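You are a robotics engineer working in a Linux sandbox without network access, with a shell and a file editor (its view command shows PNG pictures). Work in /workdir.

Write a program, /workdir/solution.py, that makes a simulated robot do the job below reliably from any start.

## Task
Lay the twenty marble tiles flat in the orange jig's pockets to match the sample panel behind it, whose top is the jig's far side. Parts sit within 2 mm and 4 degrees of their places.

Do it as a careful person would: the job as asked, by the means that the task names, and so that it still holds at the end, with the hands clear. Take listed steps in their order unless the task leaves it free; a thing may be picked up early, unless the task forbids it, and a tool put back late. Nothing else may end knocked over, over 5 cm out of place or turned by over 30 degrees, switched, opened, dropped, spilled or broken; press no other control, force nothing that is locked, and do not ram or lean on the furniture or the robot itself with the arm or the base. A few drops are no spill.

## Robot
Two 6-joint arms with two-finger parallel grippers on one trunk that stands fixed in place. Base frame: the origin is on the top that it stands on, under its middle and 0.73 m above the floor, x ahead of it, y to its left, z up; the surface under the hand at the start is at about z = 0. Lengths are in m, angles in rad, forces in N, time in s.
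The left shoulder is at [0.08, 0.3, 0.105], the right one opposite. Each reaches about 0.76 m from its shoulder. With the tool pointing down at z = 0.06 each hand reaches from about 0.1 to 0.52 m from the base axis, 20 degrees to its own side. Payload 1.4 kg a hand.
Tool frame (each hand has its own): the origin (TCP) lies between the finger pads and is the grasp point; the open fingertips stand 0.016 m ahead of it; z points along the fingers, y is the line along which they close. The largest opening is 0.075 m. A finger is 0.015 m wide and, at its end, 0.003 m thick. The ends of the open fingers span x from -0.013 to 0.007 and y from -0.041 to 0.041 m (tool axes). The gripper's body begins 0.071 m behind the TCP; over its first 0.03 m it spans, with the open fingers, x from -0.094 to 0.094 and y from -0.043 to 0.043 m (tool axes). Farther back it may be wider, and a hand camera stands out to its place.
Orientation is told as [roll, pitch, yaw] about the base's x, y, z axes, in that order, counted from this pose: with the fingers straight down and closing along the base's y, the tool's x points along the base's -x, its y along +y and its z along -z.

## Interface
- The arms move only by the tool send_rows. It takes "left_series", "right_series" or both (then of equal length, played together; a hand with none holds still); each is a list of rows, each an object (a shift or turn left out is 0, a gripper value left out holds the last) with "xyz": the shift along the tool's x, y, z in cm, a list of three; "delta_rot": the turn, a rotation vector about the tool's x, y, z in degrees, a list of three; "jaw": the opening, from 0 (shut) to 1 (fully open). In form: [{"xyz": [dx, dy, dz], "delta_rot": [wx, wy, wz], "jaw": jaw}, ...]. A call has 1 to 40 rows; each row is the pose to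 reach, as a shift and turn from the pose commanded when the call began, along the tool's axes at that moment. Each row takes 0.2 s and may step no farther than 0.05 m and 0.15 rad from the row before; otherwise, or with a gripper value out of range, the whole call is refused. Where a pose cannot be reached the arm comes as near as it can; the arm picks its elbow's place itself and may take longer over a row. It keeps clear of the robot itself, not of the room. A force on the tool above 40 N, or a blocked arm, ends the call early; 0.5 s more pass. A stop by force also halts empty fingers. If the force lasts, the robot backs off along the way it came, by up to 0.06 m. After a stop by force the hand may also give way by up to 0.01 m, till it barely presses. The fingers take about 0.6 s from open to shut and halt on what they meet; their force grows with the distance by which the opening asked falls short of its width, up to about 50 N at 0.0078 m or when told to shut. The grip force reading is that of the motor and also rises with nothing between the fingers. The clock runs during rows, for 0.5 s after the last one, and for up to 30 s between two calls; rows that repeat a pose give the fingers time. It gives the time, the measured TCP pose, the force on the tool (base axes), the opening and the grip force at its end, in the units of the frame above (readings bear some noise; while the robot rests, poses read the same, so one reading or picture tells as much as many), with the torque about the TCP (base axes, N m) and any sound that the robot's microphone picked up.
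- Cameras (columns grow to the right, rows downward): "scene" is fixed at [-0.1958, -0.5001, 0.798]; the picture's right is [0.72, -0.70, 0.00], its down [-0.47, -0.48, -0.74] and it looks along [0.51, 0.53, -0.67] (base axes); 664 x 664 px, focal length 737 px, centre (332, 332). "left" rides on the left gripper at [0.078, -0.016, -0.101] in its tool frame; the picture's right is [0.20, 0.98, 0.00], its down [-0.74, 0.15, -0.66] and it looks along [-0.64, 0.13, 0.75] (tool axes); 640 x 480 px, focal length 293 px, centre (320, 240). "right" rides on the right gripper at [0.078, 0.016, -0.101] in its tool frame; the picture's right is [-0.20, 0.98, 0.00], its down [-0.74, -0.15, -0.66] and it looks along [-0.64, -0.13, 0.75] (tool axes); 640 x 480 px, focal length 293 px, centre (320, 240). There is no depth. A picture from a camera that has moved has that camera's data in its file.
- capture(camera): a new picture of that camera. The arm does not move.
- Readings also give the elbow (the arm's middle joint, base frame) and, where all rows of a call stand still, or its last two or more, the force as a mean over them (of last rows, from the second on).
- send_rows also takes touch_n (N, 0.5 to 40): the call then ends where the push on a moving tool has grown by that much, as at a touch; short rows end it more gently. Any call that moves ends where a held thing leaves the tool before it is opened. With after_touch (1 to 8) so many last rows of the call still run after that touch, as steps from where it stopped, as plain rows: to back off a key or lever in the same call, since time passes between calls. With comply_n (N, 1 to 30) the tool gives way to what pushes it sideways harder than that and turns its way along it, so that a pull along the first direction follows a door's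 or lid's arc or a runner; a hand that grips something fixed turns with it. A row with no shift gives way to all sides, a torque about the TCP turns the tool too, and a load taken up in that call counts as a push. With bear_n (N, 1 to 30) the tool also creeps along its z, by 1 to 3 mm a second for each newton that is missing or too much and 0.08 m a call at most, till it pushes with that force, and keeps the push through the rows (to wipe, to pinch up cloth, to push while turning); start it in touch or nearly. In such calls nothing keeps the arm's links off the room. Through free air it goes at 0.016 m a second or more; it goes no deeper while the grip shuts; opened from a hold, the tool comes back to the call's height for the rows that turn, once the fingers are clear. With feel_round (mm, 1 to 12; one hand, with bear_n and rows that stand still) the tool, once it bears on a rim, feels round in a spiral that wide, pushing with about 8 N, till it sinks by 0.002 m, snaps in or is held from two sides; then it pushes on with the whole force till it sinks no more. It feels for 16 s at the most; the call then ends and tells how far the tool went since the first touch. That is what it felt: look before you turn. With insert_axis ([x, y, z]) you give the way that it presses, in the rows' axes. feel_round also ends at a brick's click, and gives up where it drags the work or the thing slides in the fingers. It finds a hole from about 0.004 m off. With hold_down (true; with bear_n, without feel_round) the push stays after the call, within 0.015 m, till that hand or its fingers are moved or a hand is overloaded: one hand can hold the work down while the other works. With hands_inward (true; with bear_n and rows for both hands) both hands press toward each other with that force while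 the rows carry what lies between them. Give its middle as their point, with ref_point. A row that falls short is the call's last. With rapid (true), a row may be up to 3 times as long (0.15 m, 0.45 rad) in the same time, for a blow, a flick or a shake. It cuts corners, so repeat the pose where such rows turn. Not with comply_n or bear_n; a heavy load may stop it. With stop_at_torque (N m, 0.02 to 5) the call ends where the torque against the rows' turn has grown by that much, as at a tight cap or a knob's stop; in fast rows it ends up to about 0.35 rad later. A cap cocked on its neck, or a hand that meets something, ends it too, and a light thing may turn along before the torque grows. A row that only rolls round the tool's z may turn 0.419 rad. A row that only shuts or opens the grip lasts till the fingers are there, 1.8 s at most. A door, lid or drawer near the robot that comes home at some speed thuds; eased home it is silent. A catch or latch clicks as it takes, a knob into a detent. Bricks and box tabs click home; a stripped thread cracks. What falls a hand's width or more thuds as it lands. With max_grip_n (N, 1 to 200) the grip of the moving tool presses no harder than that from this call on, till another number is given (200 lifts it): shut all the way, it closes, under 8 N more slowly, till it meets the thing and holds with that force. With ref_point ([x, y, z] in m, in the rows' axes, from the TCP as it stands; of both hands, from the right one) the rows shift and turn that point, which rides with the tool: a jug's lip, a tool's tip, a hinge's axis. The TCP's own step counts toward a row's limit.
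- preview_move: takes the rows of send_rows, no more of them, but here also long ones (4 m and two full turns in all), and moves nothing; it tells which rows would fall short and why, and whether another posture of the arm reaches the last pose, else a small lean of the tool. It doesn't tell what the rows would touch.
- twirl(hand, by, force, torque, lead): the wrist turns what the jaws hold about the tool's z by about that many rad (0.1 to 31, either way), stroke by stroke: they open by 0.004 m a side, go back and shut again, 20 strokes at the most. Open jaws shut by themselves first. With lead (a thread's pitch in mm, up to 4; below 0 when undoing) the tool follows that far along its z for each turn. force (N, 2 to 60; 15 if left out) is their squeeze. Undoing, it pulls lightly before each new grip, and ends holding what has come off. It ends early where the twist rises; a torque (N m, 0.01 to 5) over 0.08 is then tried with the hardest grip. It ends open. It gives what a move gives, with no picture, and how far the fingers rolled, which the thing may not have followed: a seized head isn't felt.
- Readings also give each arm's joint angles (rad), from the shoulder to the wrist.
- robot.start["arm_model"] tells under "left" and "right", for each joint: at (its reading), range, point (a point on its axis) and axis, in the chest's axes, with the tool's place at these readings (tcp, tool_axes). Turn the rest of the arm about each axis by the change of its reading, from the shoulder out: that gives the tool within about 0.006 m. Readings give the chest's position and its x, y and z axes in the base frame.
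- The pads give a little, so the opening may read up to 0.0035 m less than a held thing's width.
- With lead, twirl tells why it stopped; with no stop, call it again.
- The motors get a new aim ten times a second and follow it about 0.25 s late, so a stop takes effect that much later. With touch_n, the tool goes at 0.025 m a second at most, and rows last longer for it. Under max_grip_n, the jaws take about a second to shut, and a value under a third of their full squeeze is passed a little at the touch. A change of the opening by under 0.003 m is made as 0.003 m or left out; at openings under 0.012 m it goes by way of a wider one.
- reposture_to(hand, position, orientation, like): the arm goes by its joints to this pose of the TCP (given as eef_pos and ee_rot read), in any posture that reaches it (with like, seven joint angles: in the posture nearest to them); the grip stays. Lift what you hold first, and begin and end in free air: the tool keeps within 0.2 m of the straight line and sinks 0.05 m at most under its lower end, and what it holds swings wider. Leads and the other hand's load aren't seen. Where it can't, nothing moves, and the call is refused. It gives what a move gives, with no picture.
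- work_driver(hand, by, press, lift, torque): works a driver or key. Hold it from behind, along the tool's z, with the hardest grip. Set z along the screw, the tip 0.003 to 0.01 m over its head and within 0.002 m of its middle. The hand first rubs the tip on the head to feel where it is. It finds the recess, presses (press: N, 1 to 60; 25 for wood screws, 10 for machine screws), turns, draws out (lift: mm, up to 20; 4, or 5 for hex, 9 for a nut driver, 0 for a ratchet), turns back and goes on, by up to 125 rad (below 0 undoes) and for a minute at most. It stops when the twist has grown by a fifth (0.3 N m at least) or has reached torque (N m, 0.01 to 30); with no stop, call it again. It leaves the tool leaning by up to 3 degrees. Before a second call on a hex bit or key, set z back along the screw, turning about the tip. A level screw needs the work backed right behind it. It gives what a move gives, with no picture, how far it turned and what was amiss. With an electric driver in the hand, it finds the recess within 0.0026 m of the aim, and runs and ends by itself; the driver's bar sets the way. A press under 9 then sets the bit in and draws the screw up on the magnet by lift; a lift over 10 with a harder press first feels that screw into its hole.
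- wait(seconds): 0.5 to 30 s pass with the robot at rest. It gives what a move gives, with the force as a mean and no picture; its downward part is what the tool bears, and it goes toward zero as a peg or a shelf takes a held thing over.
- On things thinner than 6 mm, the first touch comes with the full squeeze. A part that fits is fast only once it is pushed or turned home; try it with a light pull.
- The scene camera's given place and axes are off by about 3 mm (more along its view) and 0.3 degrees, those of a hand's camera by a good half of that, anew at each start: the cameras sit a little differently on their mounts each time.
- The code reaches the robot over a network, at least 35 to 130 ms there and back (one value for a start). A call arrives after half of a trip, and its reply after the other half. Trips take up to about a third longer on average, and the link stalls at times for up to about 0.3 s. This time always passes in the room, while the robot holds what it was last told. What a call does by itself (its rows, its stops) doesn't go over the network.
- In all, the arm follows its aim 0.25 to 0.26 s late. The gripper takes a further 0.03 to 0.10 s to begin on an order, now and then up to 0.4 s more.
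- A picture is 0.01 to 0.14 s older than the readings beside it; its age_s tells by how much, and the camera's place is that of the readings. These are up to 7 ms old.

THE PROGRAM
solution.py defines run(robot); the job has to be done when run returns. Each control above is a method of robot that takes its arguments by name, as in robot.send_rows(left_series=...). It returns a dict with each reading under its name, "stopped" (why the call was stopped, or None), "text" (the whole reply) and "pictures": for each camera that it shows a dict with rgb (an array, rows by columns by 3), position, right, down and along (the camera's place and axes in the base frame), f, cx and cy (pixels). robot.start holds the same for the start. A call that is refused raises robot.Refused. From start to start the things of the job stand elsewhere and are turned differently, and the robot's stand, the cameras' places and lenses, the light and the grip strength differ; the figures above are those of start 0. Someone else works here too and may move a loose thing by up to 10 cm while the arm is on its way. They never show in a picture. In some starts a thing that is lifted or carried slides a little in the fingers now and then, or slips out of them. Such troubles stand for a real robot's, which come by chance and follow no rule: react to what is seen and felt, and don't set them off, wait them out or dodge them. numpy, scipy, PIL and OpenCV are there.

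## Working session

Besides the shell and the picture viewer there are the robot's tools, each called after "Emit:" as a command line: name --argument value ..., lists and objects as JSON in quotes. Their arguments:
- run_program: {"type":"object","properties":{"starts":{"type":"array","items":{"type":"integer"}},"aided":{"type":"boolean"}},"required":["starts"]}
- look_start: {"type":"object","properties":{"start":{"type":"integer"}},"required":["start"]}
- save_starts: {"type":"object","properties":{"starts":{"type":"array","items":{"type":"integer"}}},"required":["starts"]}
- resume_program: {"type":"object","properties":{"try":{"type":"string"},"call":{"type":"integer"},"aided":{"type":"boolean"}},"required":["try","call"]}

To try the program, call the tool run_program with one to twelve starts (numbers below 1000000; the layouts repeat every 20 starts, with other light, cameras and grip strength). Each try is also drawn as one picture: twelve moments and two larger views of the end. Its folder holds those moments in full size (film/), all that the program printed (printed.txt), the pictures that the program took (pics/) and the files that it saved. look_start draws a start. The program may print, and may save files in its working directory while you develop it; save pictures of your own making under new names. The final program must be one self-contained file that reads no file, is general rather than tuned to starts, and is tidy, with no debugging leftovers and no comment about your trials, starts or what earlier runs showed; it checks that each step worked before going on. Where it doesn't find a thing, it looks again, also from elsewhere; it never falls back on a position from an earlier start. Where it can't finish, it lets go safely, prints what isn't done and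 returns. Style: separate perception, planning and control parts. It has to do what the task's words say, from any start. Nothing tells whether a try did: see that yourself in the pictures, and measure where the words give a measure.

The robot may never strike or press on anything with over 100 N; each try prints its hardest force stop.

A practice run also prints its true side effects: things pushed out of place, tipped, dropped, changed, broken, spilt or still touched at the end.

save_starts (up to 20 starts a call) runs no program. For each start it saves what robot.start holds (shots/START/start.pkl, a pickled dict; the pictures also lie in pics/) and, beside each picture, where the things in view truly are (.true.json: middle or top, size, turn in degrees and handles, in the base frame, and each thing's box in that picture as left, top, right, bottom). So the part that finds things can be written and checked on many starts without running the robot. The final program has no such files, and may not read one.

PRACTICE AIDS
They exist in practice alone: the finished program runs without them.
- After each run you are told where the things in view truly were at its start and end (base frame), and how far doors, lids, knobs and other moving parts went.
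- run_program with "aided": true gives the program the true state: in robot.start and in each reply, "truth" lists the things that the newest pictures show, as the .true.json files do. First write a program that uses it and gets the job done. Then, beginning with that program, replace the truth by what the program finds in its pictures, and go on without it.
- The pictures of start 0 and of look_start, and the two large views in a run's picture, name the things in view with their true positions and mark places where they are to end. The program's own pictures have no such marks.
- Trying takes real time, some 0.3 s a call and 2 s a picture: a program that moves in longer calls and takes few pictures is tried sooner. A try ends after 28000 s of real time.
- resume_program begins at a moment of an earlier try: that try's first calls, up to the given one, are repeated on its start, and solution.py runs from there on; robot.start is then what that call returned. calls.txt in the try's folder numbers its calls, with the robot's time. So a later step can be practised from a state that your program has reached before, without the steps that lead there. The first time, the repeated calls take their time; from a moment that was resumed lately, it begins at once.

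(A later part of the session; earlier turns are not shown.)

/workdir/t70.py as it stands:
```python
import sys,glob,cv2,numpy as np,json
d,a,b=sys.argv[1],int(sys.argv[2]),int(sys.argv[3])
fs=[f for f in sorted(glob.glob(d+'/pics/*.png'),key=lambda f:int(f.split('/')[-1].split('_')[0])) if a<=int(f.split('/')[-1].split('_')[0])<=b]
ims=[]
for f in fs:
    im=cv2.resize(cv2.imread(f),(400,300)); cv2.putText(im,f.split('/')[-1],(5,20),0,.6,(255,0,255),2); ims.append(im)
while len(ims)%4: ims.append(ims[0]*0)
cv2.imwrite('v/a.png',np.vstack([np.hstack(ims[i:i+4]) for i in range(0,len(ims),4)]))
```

View /workdir/v/a1.png

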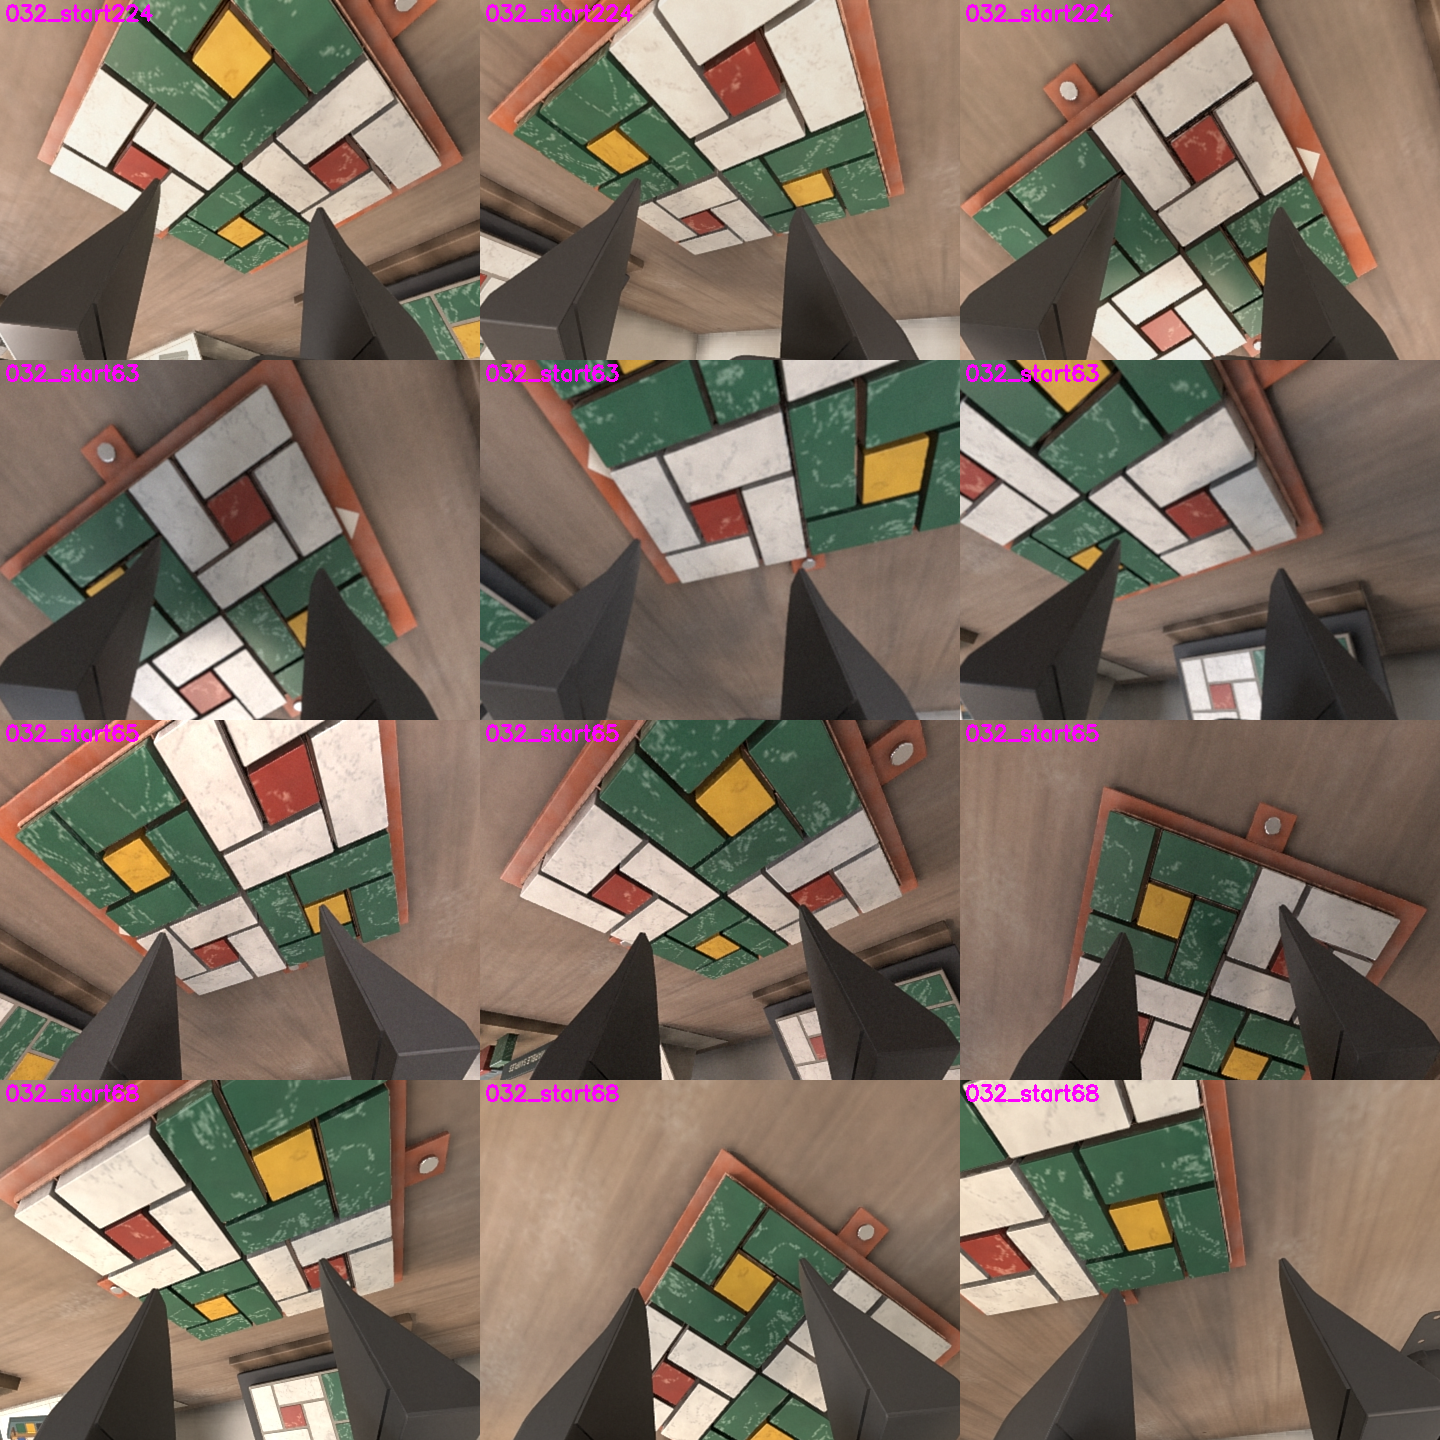

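View /workdir/v/a2.png

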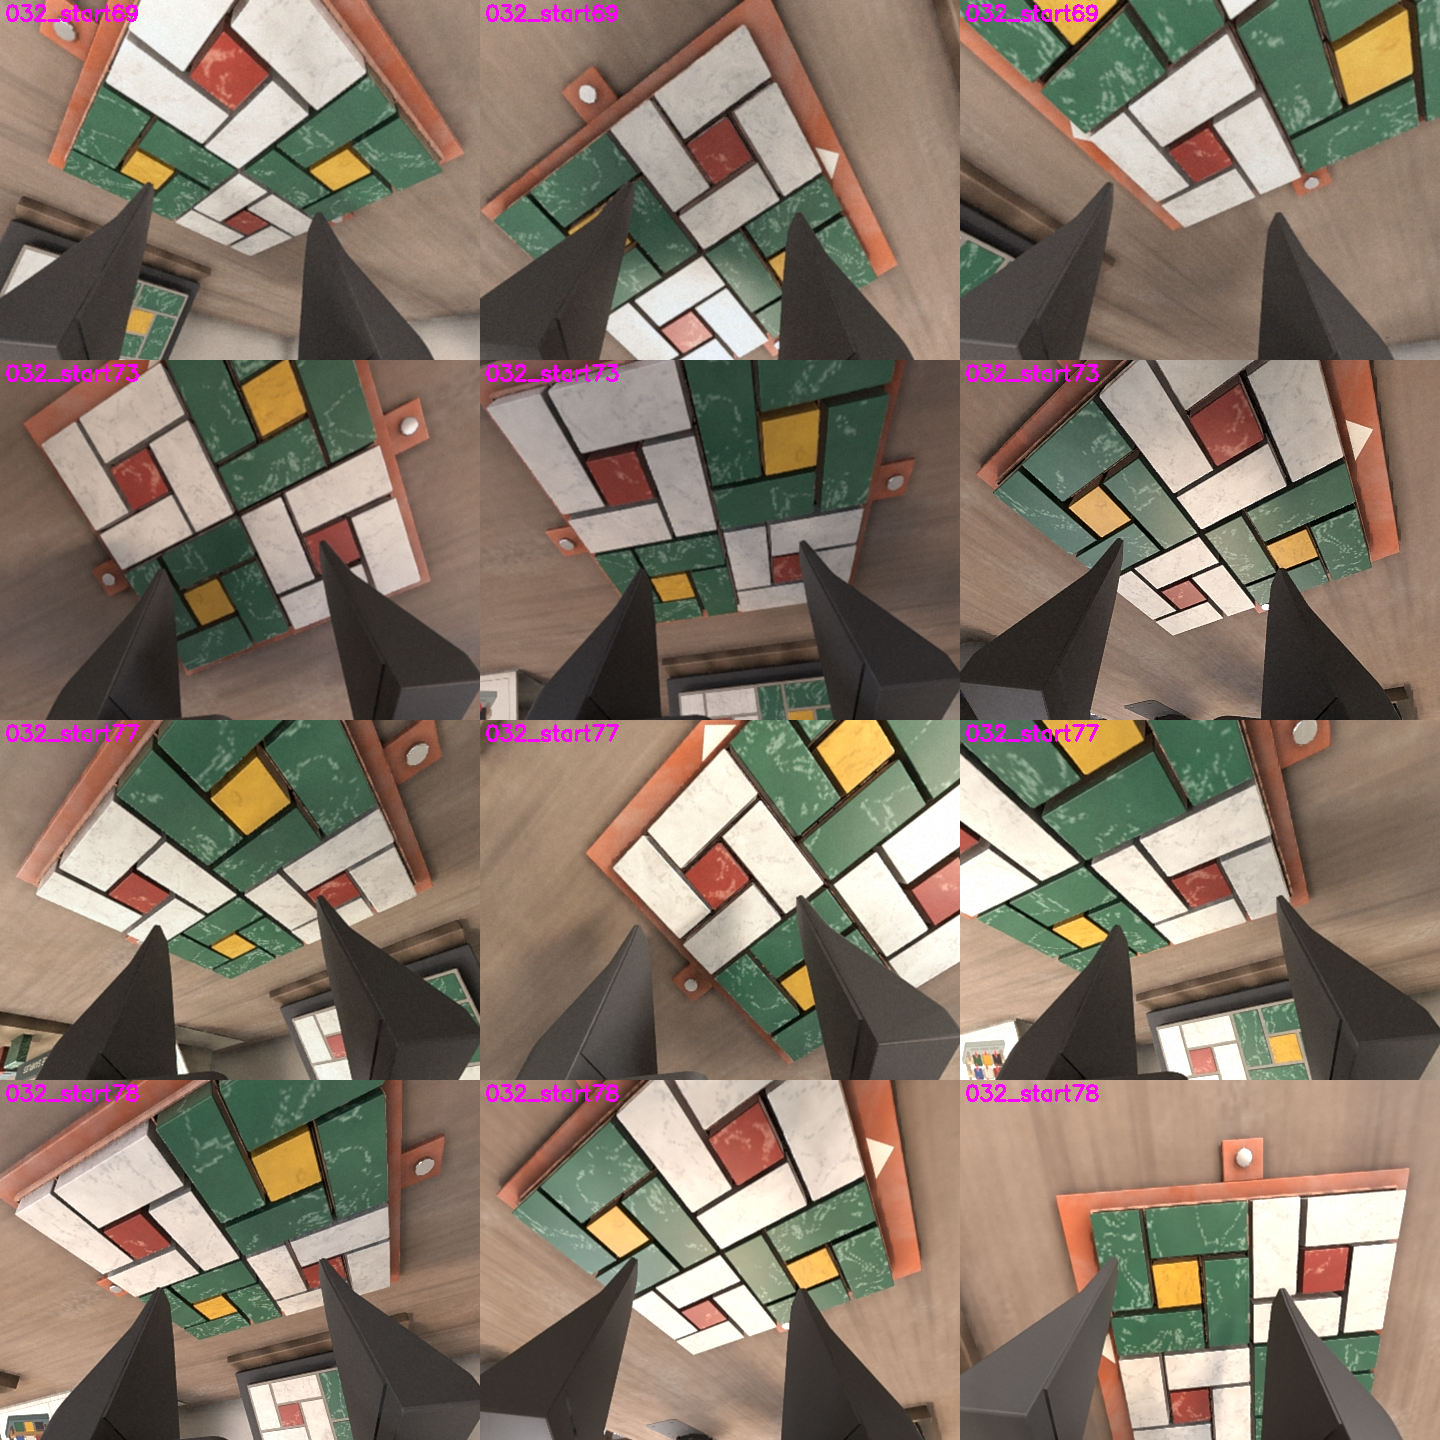

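View /workdir/runs/032_start78/film.png

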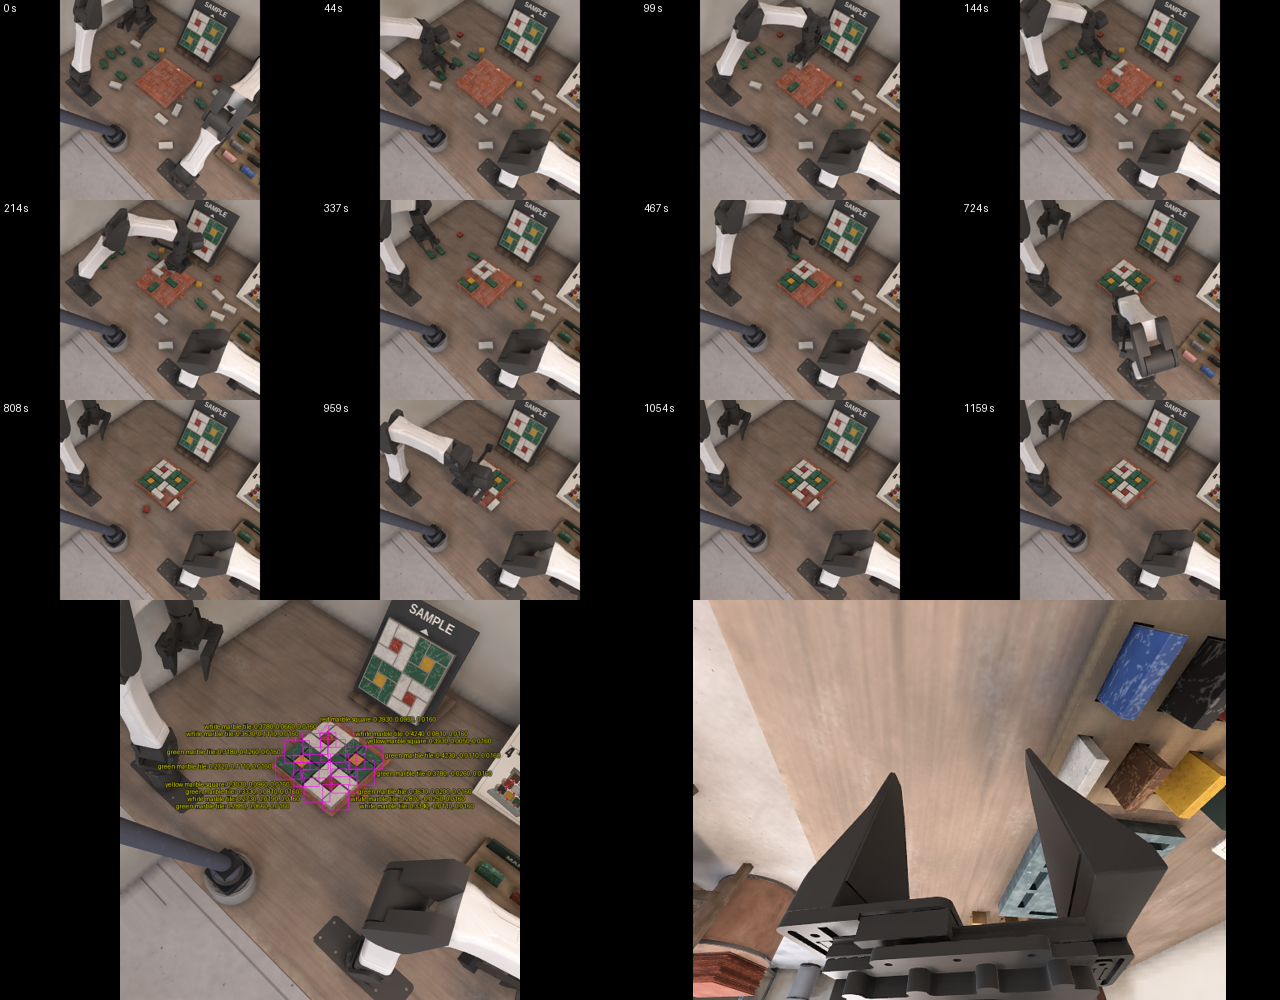

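```bash
cd /workdir; awk '$2>780' runs/032_start78/calls.txt | awk '{printf "%s:%s:%s ", $1,$2,substr($4,1,1)}'; echo; ls runs/032_start78/pics/*.png | sed 's/.*\///' | sort -n | tail -45 | tr '\n' ' '; cat parts/d_bench.py
```

```text
498:780.1:s 499:782.0:s 500:783.0:s 501:784.8:s 502:792.5:s 503:799.4:s 504:799.5:c 505:807.4:s 506:807.5:c 507:812.8:s 508:813.0:c 509:814.8:s 510:816.4:s 511:816.5:c 512:818.0:s 513:819.5:s 514:821.6:s 515:823.6:s 516:823.7:c 517:825.5:s 518:826.5:s 519:827.3:s 520:827.3:c 521:832.2:s 522:833.5:s 523:835.1:s 524:836.6:s 525:836.7:c 526:838.6:s 527:838.7:c 528:840.4:s 529:840.5:c 530:842.3:s 531:843.1:s 532:844.7:s 533:845.7:s 534:847.3:s 535:848.3:s 536:848.3:c 537:855.0:s 538:855.1:c 539:865.5:s 540:865.6:c 541:872.4:s 542:872.5:c 543:879.0:s 544:879.0:c 545:888.4:s 546:888.6:c 547:891.7:s 548:894.1:s 549:894.2:c 550:901.0:s 551:901.0:c 552:924.3:s 553:924.4:c 554:959.4:s 555:959.5:c 556:967.3:s 557:967.4:c 558:990.3:s 559:990.4:c 560:1011.5:s 561:1018.7:s 562:1018.8:c 563:1026.3:s 564:1026.4:c 565:1032.7:s 566:1032.8:c 567:1038.8:s 568:1038.9:c 569:1046.9:s 570:1047.0:c 571:1054.3:s 572:1054.4:c 573:1060.8:s 574:1060.9:c 575:1066.6:s 576:1066.7:c 577:1074.7:s 578:1074.8:c 579:1077.3:s 580:1079.0:s 581:1079.8:s 582:1079.8:c 583:1081.3:s 584:1082.9:s 585:1084.9:s 586:1085.9:s 587:1086.0:c 588:1087.8:s 589:1088.7:s 590:1089.7:s 591:1089.8:c 592:1094.5:s 593:1095.9:s 594:1097.5:s 595:1098.5:s 596:1098.6:c 597:1102.3:s 598:1102.4:c 599:1110.4:s 600:1110.5:c 601:1119.2:s 602:1119.2:c 603:1128.4:s 604:1128.5:c 605:1137.5:s 606:1144.0:s 607:1144.0:c 608:1153.8:s 609:1153.9:c 610:1159.0:s 
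524_right.png 527_right.png 536_right.png 541_right.png 544_right.png 552_left.png 555_scene.png 557_left.png 560_left.png 565_left.png 569_left.png 574_left.png 576_left.png 578_left.png 585_left.png 588_left.png 590_left.png 592_left.png 594_left.png 596_left.png 599_left.png 602_left.png 604_left.png 607_left.png 609_left.png 611_left.png 615_right.png 617_scene.png 619_left.png 621_scene.png 623_right.png 625_scene.png 627_left.png 629_scene.png 631_right.png 635_right.png 640_right.png 644_right.png 649_right.png 651_right.png 653_right.png 655_right.png 658_right.png 661_left.png 663_left.png 

# ---- What is known of the bench ------------------------------------------------------

GROUND_STEP = 5 * MM
PLAIN_SEATING = 2.5


def top_points(tile):
    grid = np.linspace(-0.75, 0.75, 5)
    return apply(tile.pose, np.array([[a, b, 1] for a in grid for b in grid]) * tile.half)


def same_place(first, second):
    return np.linalg.norm(first.pose[:3, 3] - second.pose[:3, 3]) < 14 * MM


def pooled_support(bodies):
    """How many edge points of these bodies showed, and what share of them fitted."""
    seen = sum(body.seen for body in bodies)
    return seen, sum(body.seen * body.support for body in bodies) / max(seen, 1)


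class LaidTile(Tile):
    """A tile that was put into a pocket, with what pictures say for each way that it may lie there."""

    def __init__(self, colour, pose):
        super().__init__(colour, pose, flat_spread(0.6 * MM, 1 * DEG))
        poses, self.flat = ways_to_lie(self.size)
        self.ways, self.nips = pose @ poses, []
        self.forget()

    def forget(self):
        self.scores, self.most = np.zeros((2, len(self.ways)))

    def weigh(self, view, others):
        score, most = evidence(view, self, self.ways, others)
        self.scores += score
        self.most += most

    @property
    def likeliest(self):
        return self.ways[self.scores.argmax()]

    @property
    def is_missing(self):
        best = self.scores.argmax()
        return self.most[best] > 8 and self.scores[best] < 0.2 * self.most[best]

    @property
    def seating(self):
        """By how much the pictures speak for a tile flat in its pocket against one that hangs on a rib."""
        return self.scores[self.flat].max() - self.scores[~self.flat].max()


class Bench:
    """The jig, the tiles in it, the loose tiles and the ground that has been seen bare."""

    def __init__(self, jig):
        self.jig = jig
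        self.fixtures = furniture(jig) + BASE_PLATES
        self.pattern, self.loose, self.laid = None, [], {}
        x, y = np.meshgrid(np.arange(-0.4, 0.39, GROUND_STEP), np.arange(-0.56, 0.49, GROUND_STEP), indexing="ij")
        self.ground = apply(jig, np.stack([x, y, np.zeros_like(x)], -1))
        self.open = self.is_open(self.ground[..., :2])
        self.bare = np.zeros(x.shape, bool)

    def is_open(self, xy):
        """Whether a loose tile could lie here."""
        points = np.insert(xy, 2, TILE_HEIGHT / 2, axis=-1)
        free = np.min([box.distance(points) for box in self.fixtures], axis=0) > 6 * MM
        near = np.min([np.linalg.norm(xy - base[:2], axis=-1) for base in ARM_BASES.values()], axis=0) < 0.8
        return free & near & (xy[..., 0] > -0.04) & (np.linalg.norm(xy, axis=-1) > 0.065) & ~over_jig(self.jig, xy)

    def headroom(self, xy):
        """How high the gripper's body has to stay at these places."""
        loose = np.reshape([tile.xy for tile in self.loose], (-1, 2))
        over_tile = np.any(np.linalg.norm(xy[..., None, :] - loose, axis=-1) < 55 * MM, axis=-1)
        return np.select([over_jig(self.jig, xy, 25 * MM), over_tile], [LAID_TOP + 12 * MM, TILE_HEIGHT + 5 * MM], 11 * MM)

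    def tiles(self, apart_from=None):
        return [tile for tile in [*self.loose, *self.laid.values()] if tile is not apart_from]

    def strays(self):
        return [tile for tile in self.loose if tile.is_stray]

    def empty_pockets(self):
        return [pocket for pocket in POCKETS if pocket not in self.laid]

    def count(self, colour):
        return sum(tile.colour == colour for tile in self.tiles())

    def lacks(self, colour):
        return self.count(colour) < list(self.pattern.values()).count(colour)

    def proper_tile(self, pocket):
        return Tile(self.pattern[pocket], pocket_pose(self.jig, pocket))

    def is_covered(self, pocket):
        """Whether a stray tile lies in the way of this pocket."""
        points = top_points(self.proper_tile(pocket))
        return any(tile.distance(points).min() < 12 * MM for tile in self.strays())

    def strike_off(self, tile):
        """Notes that no loose tile lies at this one's place any more."""
        self.loose = [other for other in self.loose if not same_place(other, tile)]

    def mark_laid(self, pocket):
        self.laid[pocket] = LaidTile(self.pattern[pocket], pocket_pose(self.jig, pocket))

    def add_stray(self, tile):
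        """Notes a tile that has fallen; it counts as laid if it lies in or on a pocket that is meant for it."""
        for other in self.laid.values():
            if np.linalg.norm(other.xy - tile.xy) < 0.07:
                other.forget()
        for pocket in self.empty_pockets():
            if self.pattern[pocket] == tile.colour and tile.lies_flat:
                steps = np.abs(difference(tile.alike(tile.pose), pocket_pose(self.jig, pocket)))
                if np.any(np.all(steps < [4.5 * MM, 4.5 * MM, 4 * MM, 20 * DEG, 20 * DEG, 7 * DEG], axis=1)):
                    return self.mark_laid(pocket)
        self.loose.append(tile)

    # ---- Taking in a picture

    def study(self, view, held=None):
        """Fits the camera, the held tile and all else in view to a picture, and notes what it showed.

        Returns the loose tiles that it measured, or None if the picture can't be squared with the jig.
        """
        laid, carried = [tile for tile in self.laid.values() if view.is_near(tile.xy)], [held] if held else []
        far = [tile for tile in self.laid.values() if tile not in laid]
        for radii in ((6, 4, 2.5), (14, 10, 6, 4, 2.5)):
            if held:
                held.pose = view.prior[0] @ inverse(view.pose) @ held.pose
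            for body in [view] + laid:
                body.pose = body.prior[0]
            fit(view, radii, self.jig, laid, held, self.loose + far, rigid=True)
            tiles = self.tiles_in(view, carried)
            unseen = [known for known in self.loose if not any(same_place(known, tile) for tile in tiles)]
            fit(view, (2.5, 1.5, 1.5), self.jig, tiles + laid, held, unseen + far)
            seen, support = pooled_support([view] + laid)
            if seen < 80 or support > 0.7:
                break
        for tile in laid:
            tile.pose = tile.prior[0]
        if seen >= 80 and support < 0.5:
            return None
        for tile in tiles + carried:
            tile.match = match_of([view], tile, [other for other in tiles + laid + carried if other is not tile])
        measured = [tile for tile in tiles if tile.seen >= 10 and tile.match > 0.2 and tile.support + tile.match > 1.0
                    and view.shows(top_points(tile), carried).mean() > 0.6]
        self.note_tiles(view, measured, carried)
        self.note_ground(view, carried)
        return measured

    def tiles_in(self, view, carried):
        """The loose tiles that may be in the picture: the known ones, and any that their colour gives away."""
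        groups = [[tile] for tile in self.loose
                  if not tile.is_stray and view.is_near(tile.xy, 0.16) and view.shows(top_points(tile), carried).mean() > 0.5]
        for tile in find_tiles(view, self.is_open, [*self.laid.values(), *self.strays(), *carried]):
            group = next((group for group in groups if group[0].size == tile.size and same_place(group[0], tile)), None)
            if group:
                group.append(tile)
            elif tile.match > 0.6:
                groups.append([tile])
        tiles = [place_loose(view, group, [other for other in self.tiles() + carried if not same_place(other, group[0])])
                 for group in groups]
        return [tile for k, tile in enumerate(tiles) if not any(same_place(tile, other) for other in tiles[:k])]

    def note_tiles(self, view, measured, carried):
        def is_gone(tile):
            shown = top_points(tile)[view.shows(top_points(tile), carried)]
            return view.is_near(tile.xy) and len(shown) > 15 and sample(view.colours["wood"], view.project(shown)).mean() > 0.7

        self.loose = [known for known in self.loose if not is_gone(known)]
        for tile in sorted(measured, key=lambda tile: tile.match):
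            self.loose = [known for known in self.loose if tile.distance(known.pose[:3, 3]) > 5 * MM] + [tile]

    def weigh_laid(self, view, held):
        """Adds what a close picture says of the laid tiles that are still in doubt."""
        for tile in self.laid.values():
            if tile.seating < 2 * PLAIN_SEATING and np.linalg.norm(tile.pose[:3, 3] - view.eye) < 0.3:
                tile.weigh(view, self.tiles(tile) + ([held] if held else []))

    def note_ground(self, view, carried):
        cells = self.open & ~self.bare & view.is_near(self.ground[..., :2])
        points = self.ground[cells]
        self.bare[cells] = view.shows(points, self.loose + carried) & (sample(view.colours["wood"], view.project(points)) > 0.5)

    # ---- Room on the bench

    def room_on(self, cells, margin):
        """For each cell of the ground, how far it is inside these cells, less the loose tiles and a margin round them."""
        for tile in self.loose:
            cells = cells & (tile.distance(self.ground) > margin)
        return cv2.distanceTransform(np.pad(cells, 1).astype(np.uint8), cv2.DIST_L2, 5)[1:-1, 1:-1] * GROUND_STEP

    def free_spots(self):
        """Places where a tile can be put down, and the room that each has."""
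        room = self.room_on(self.bare, 3 * MM)[::4, ::4]
        return self.ground[::4, ::4][room > 38 * MM], room[room > 38 * MM]

    def unseen_spot(self, visited):
        """The most promising place where a tile could lie unseen, or None."""
        room = self.room_on(self.open & ~self.bare, 8 * MM)
        for spot in visited:
            room[np.linalg.norm(self.ground - spot, axis=-1) < 0.05] = 0
        spots, room = self.ground[room > 11 * MM], room[room > 11 * MM]
        if len(spots) == 0:
            return None
        return spots[np.argmin(np.linalg.norm(spots - self.jig[:3, 3], axis=1) - 4 * np.minimum(room, 0.04))]
```

```bash
cd /workdir; python t70.py runs/032_start78 600 645
```

```text
(no output)
```

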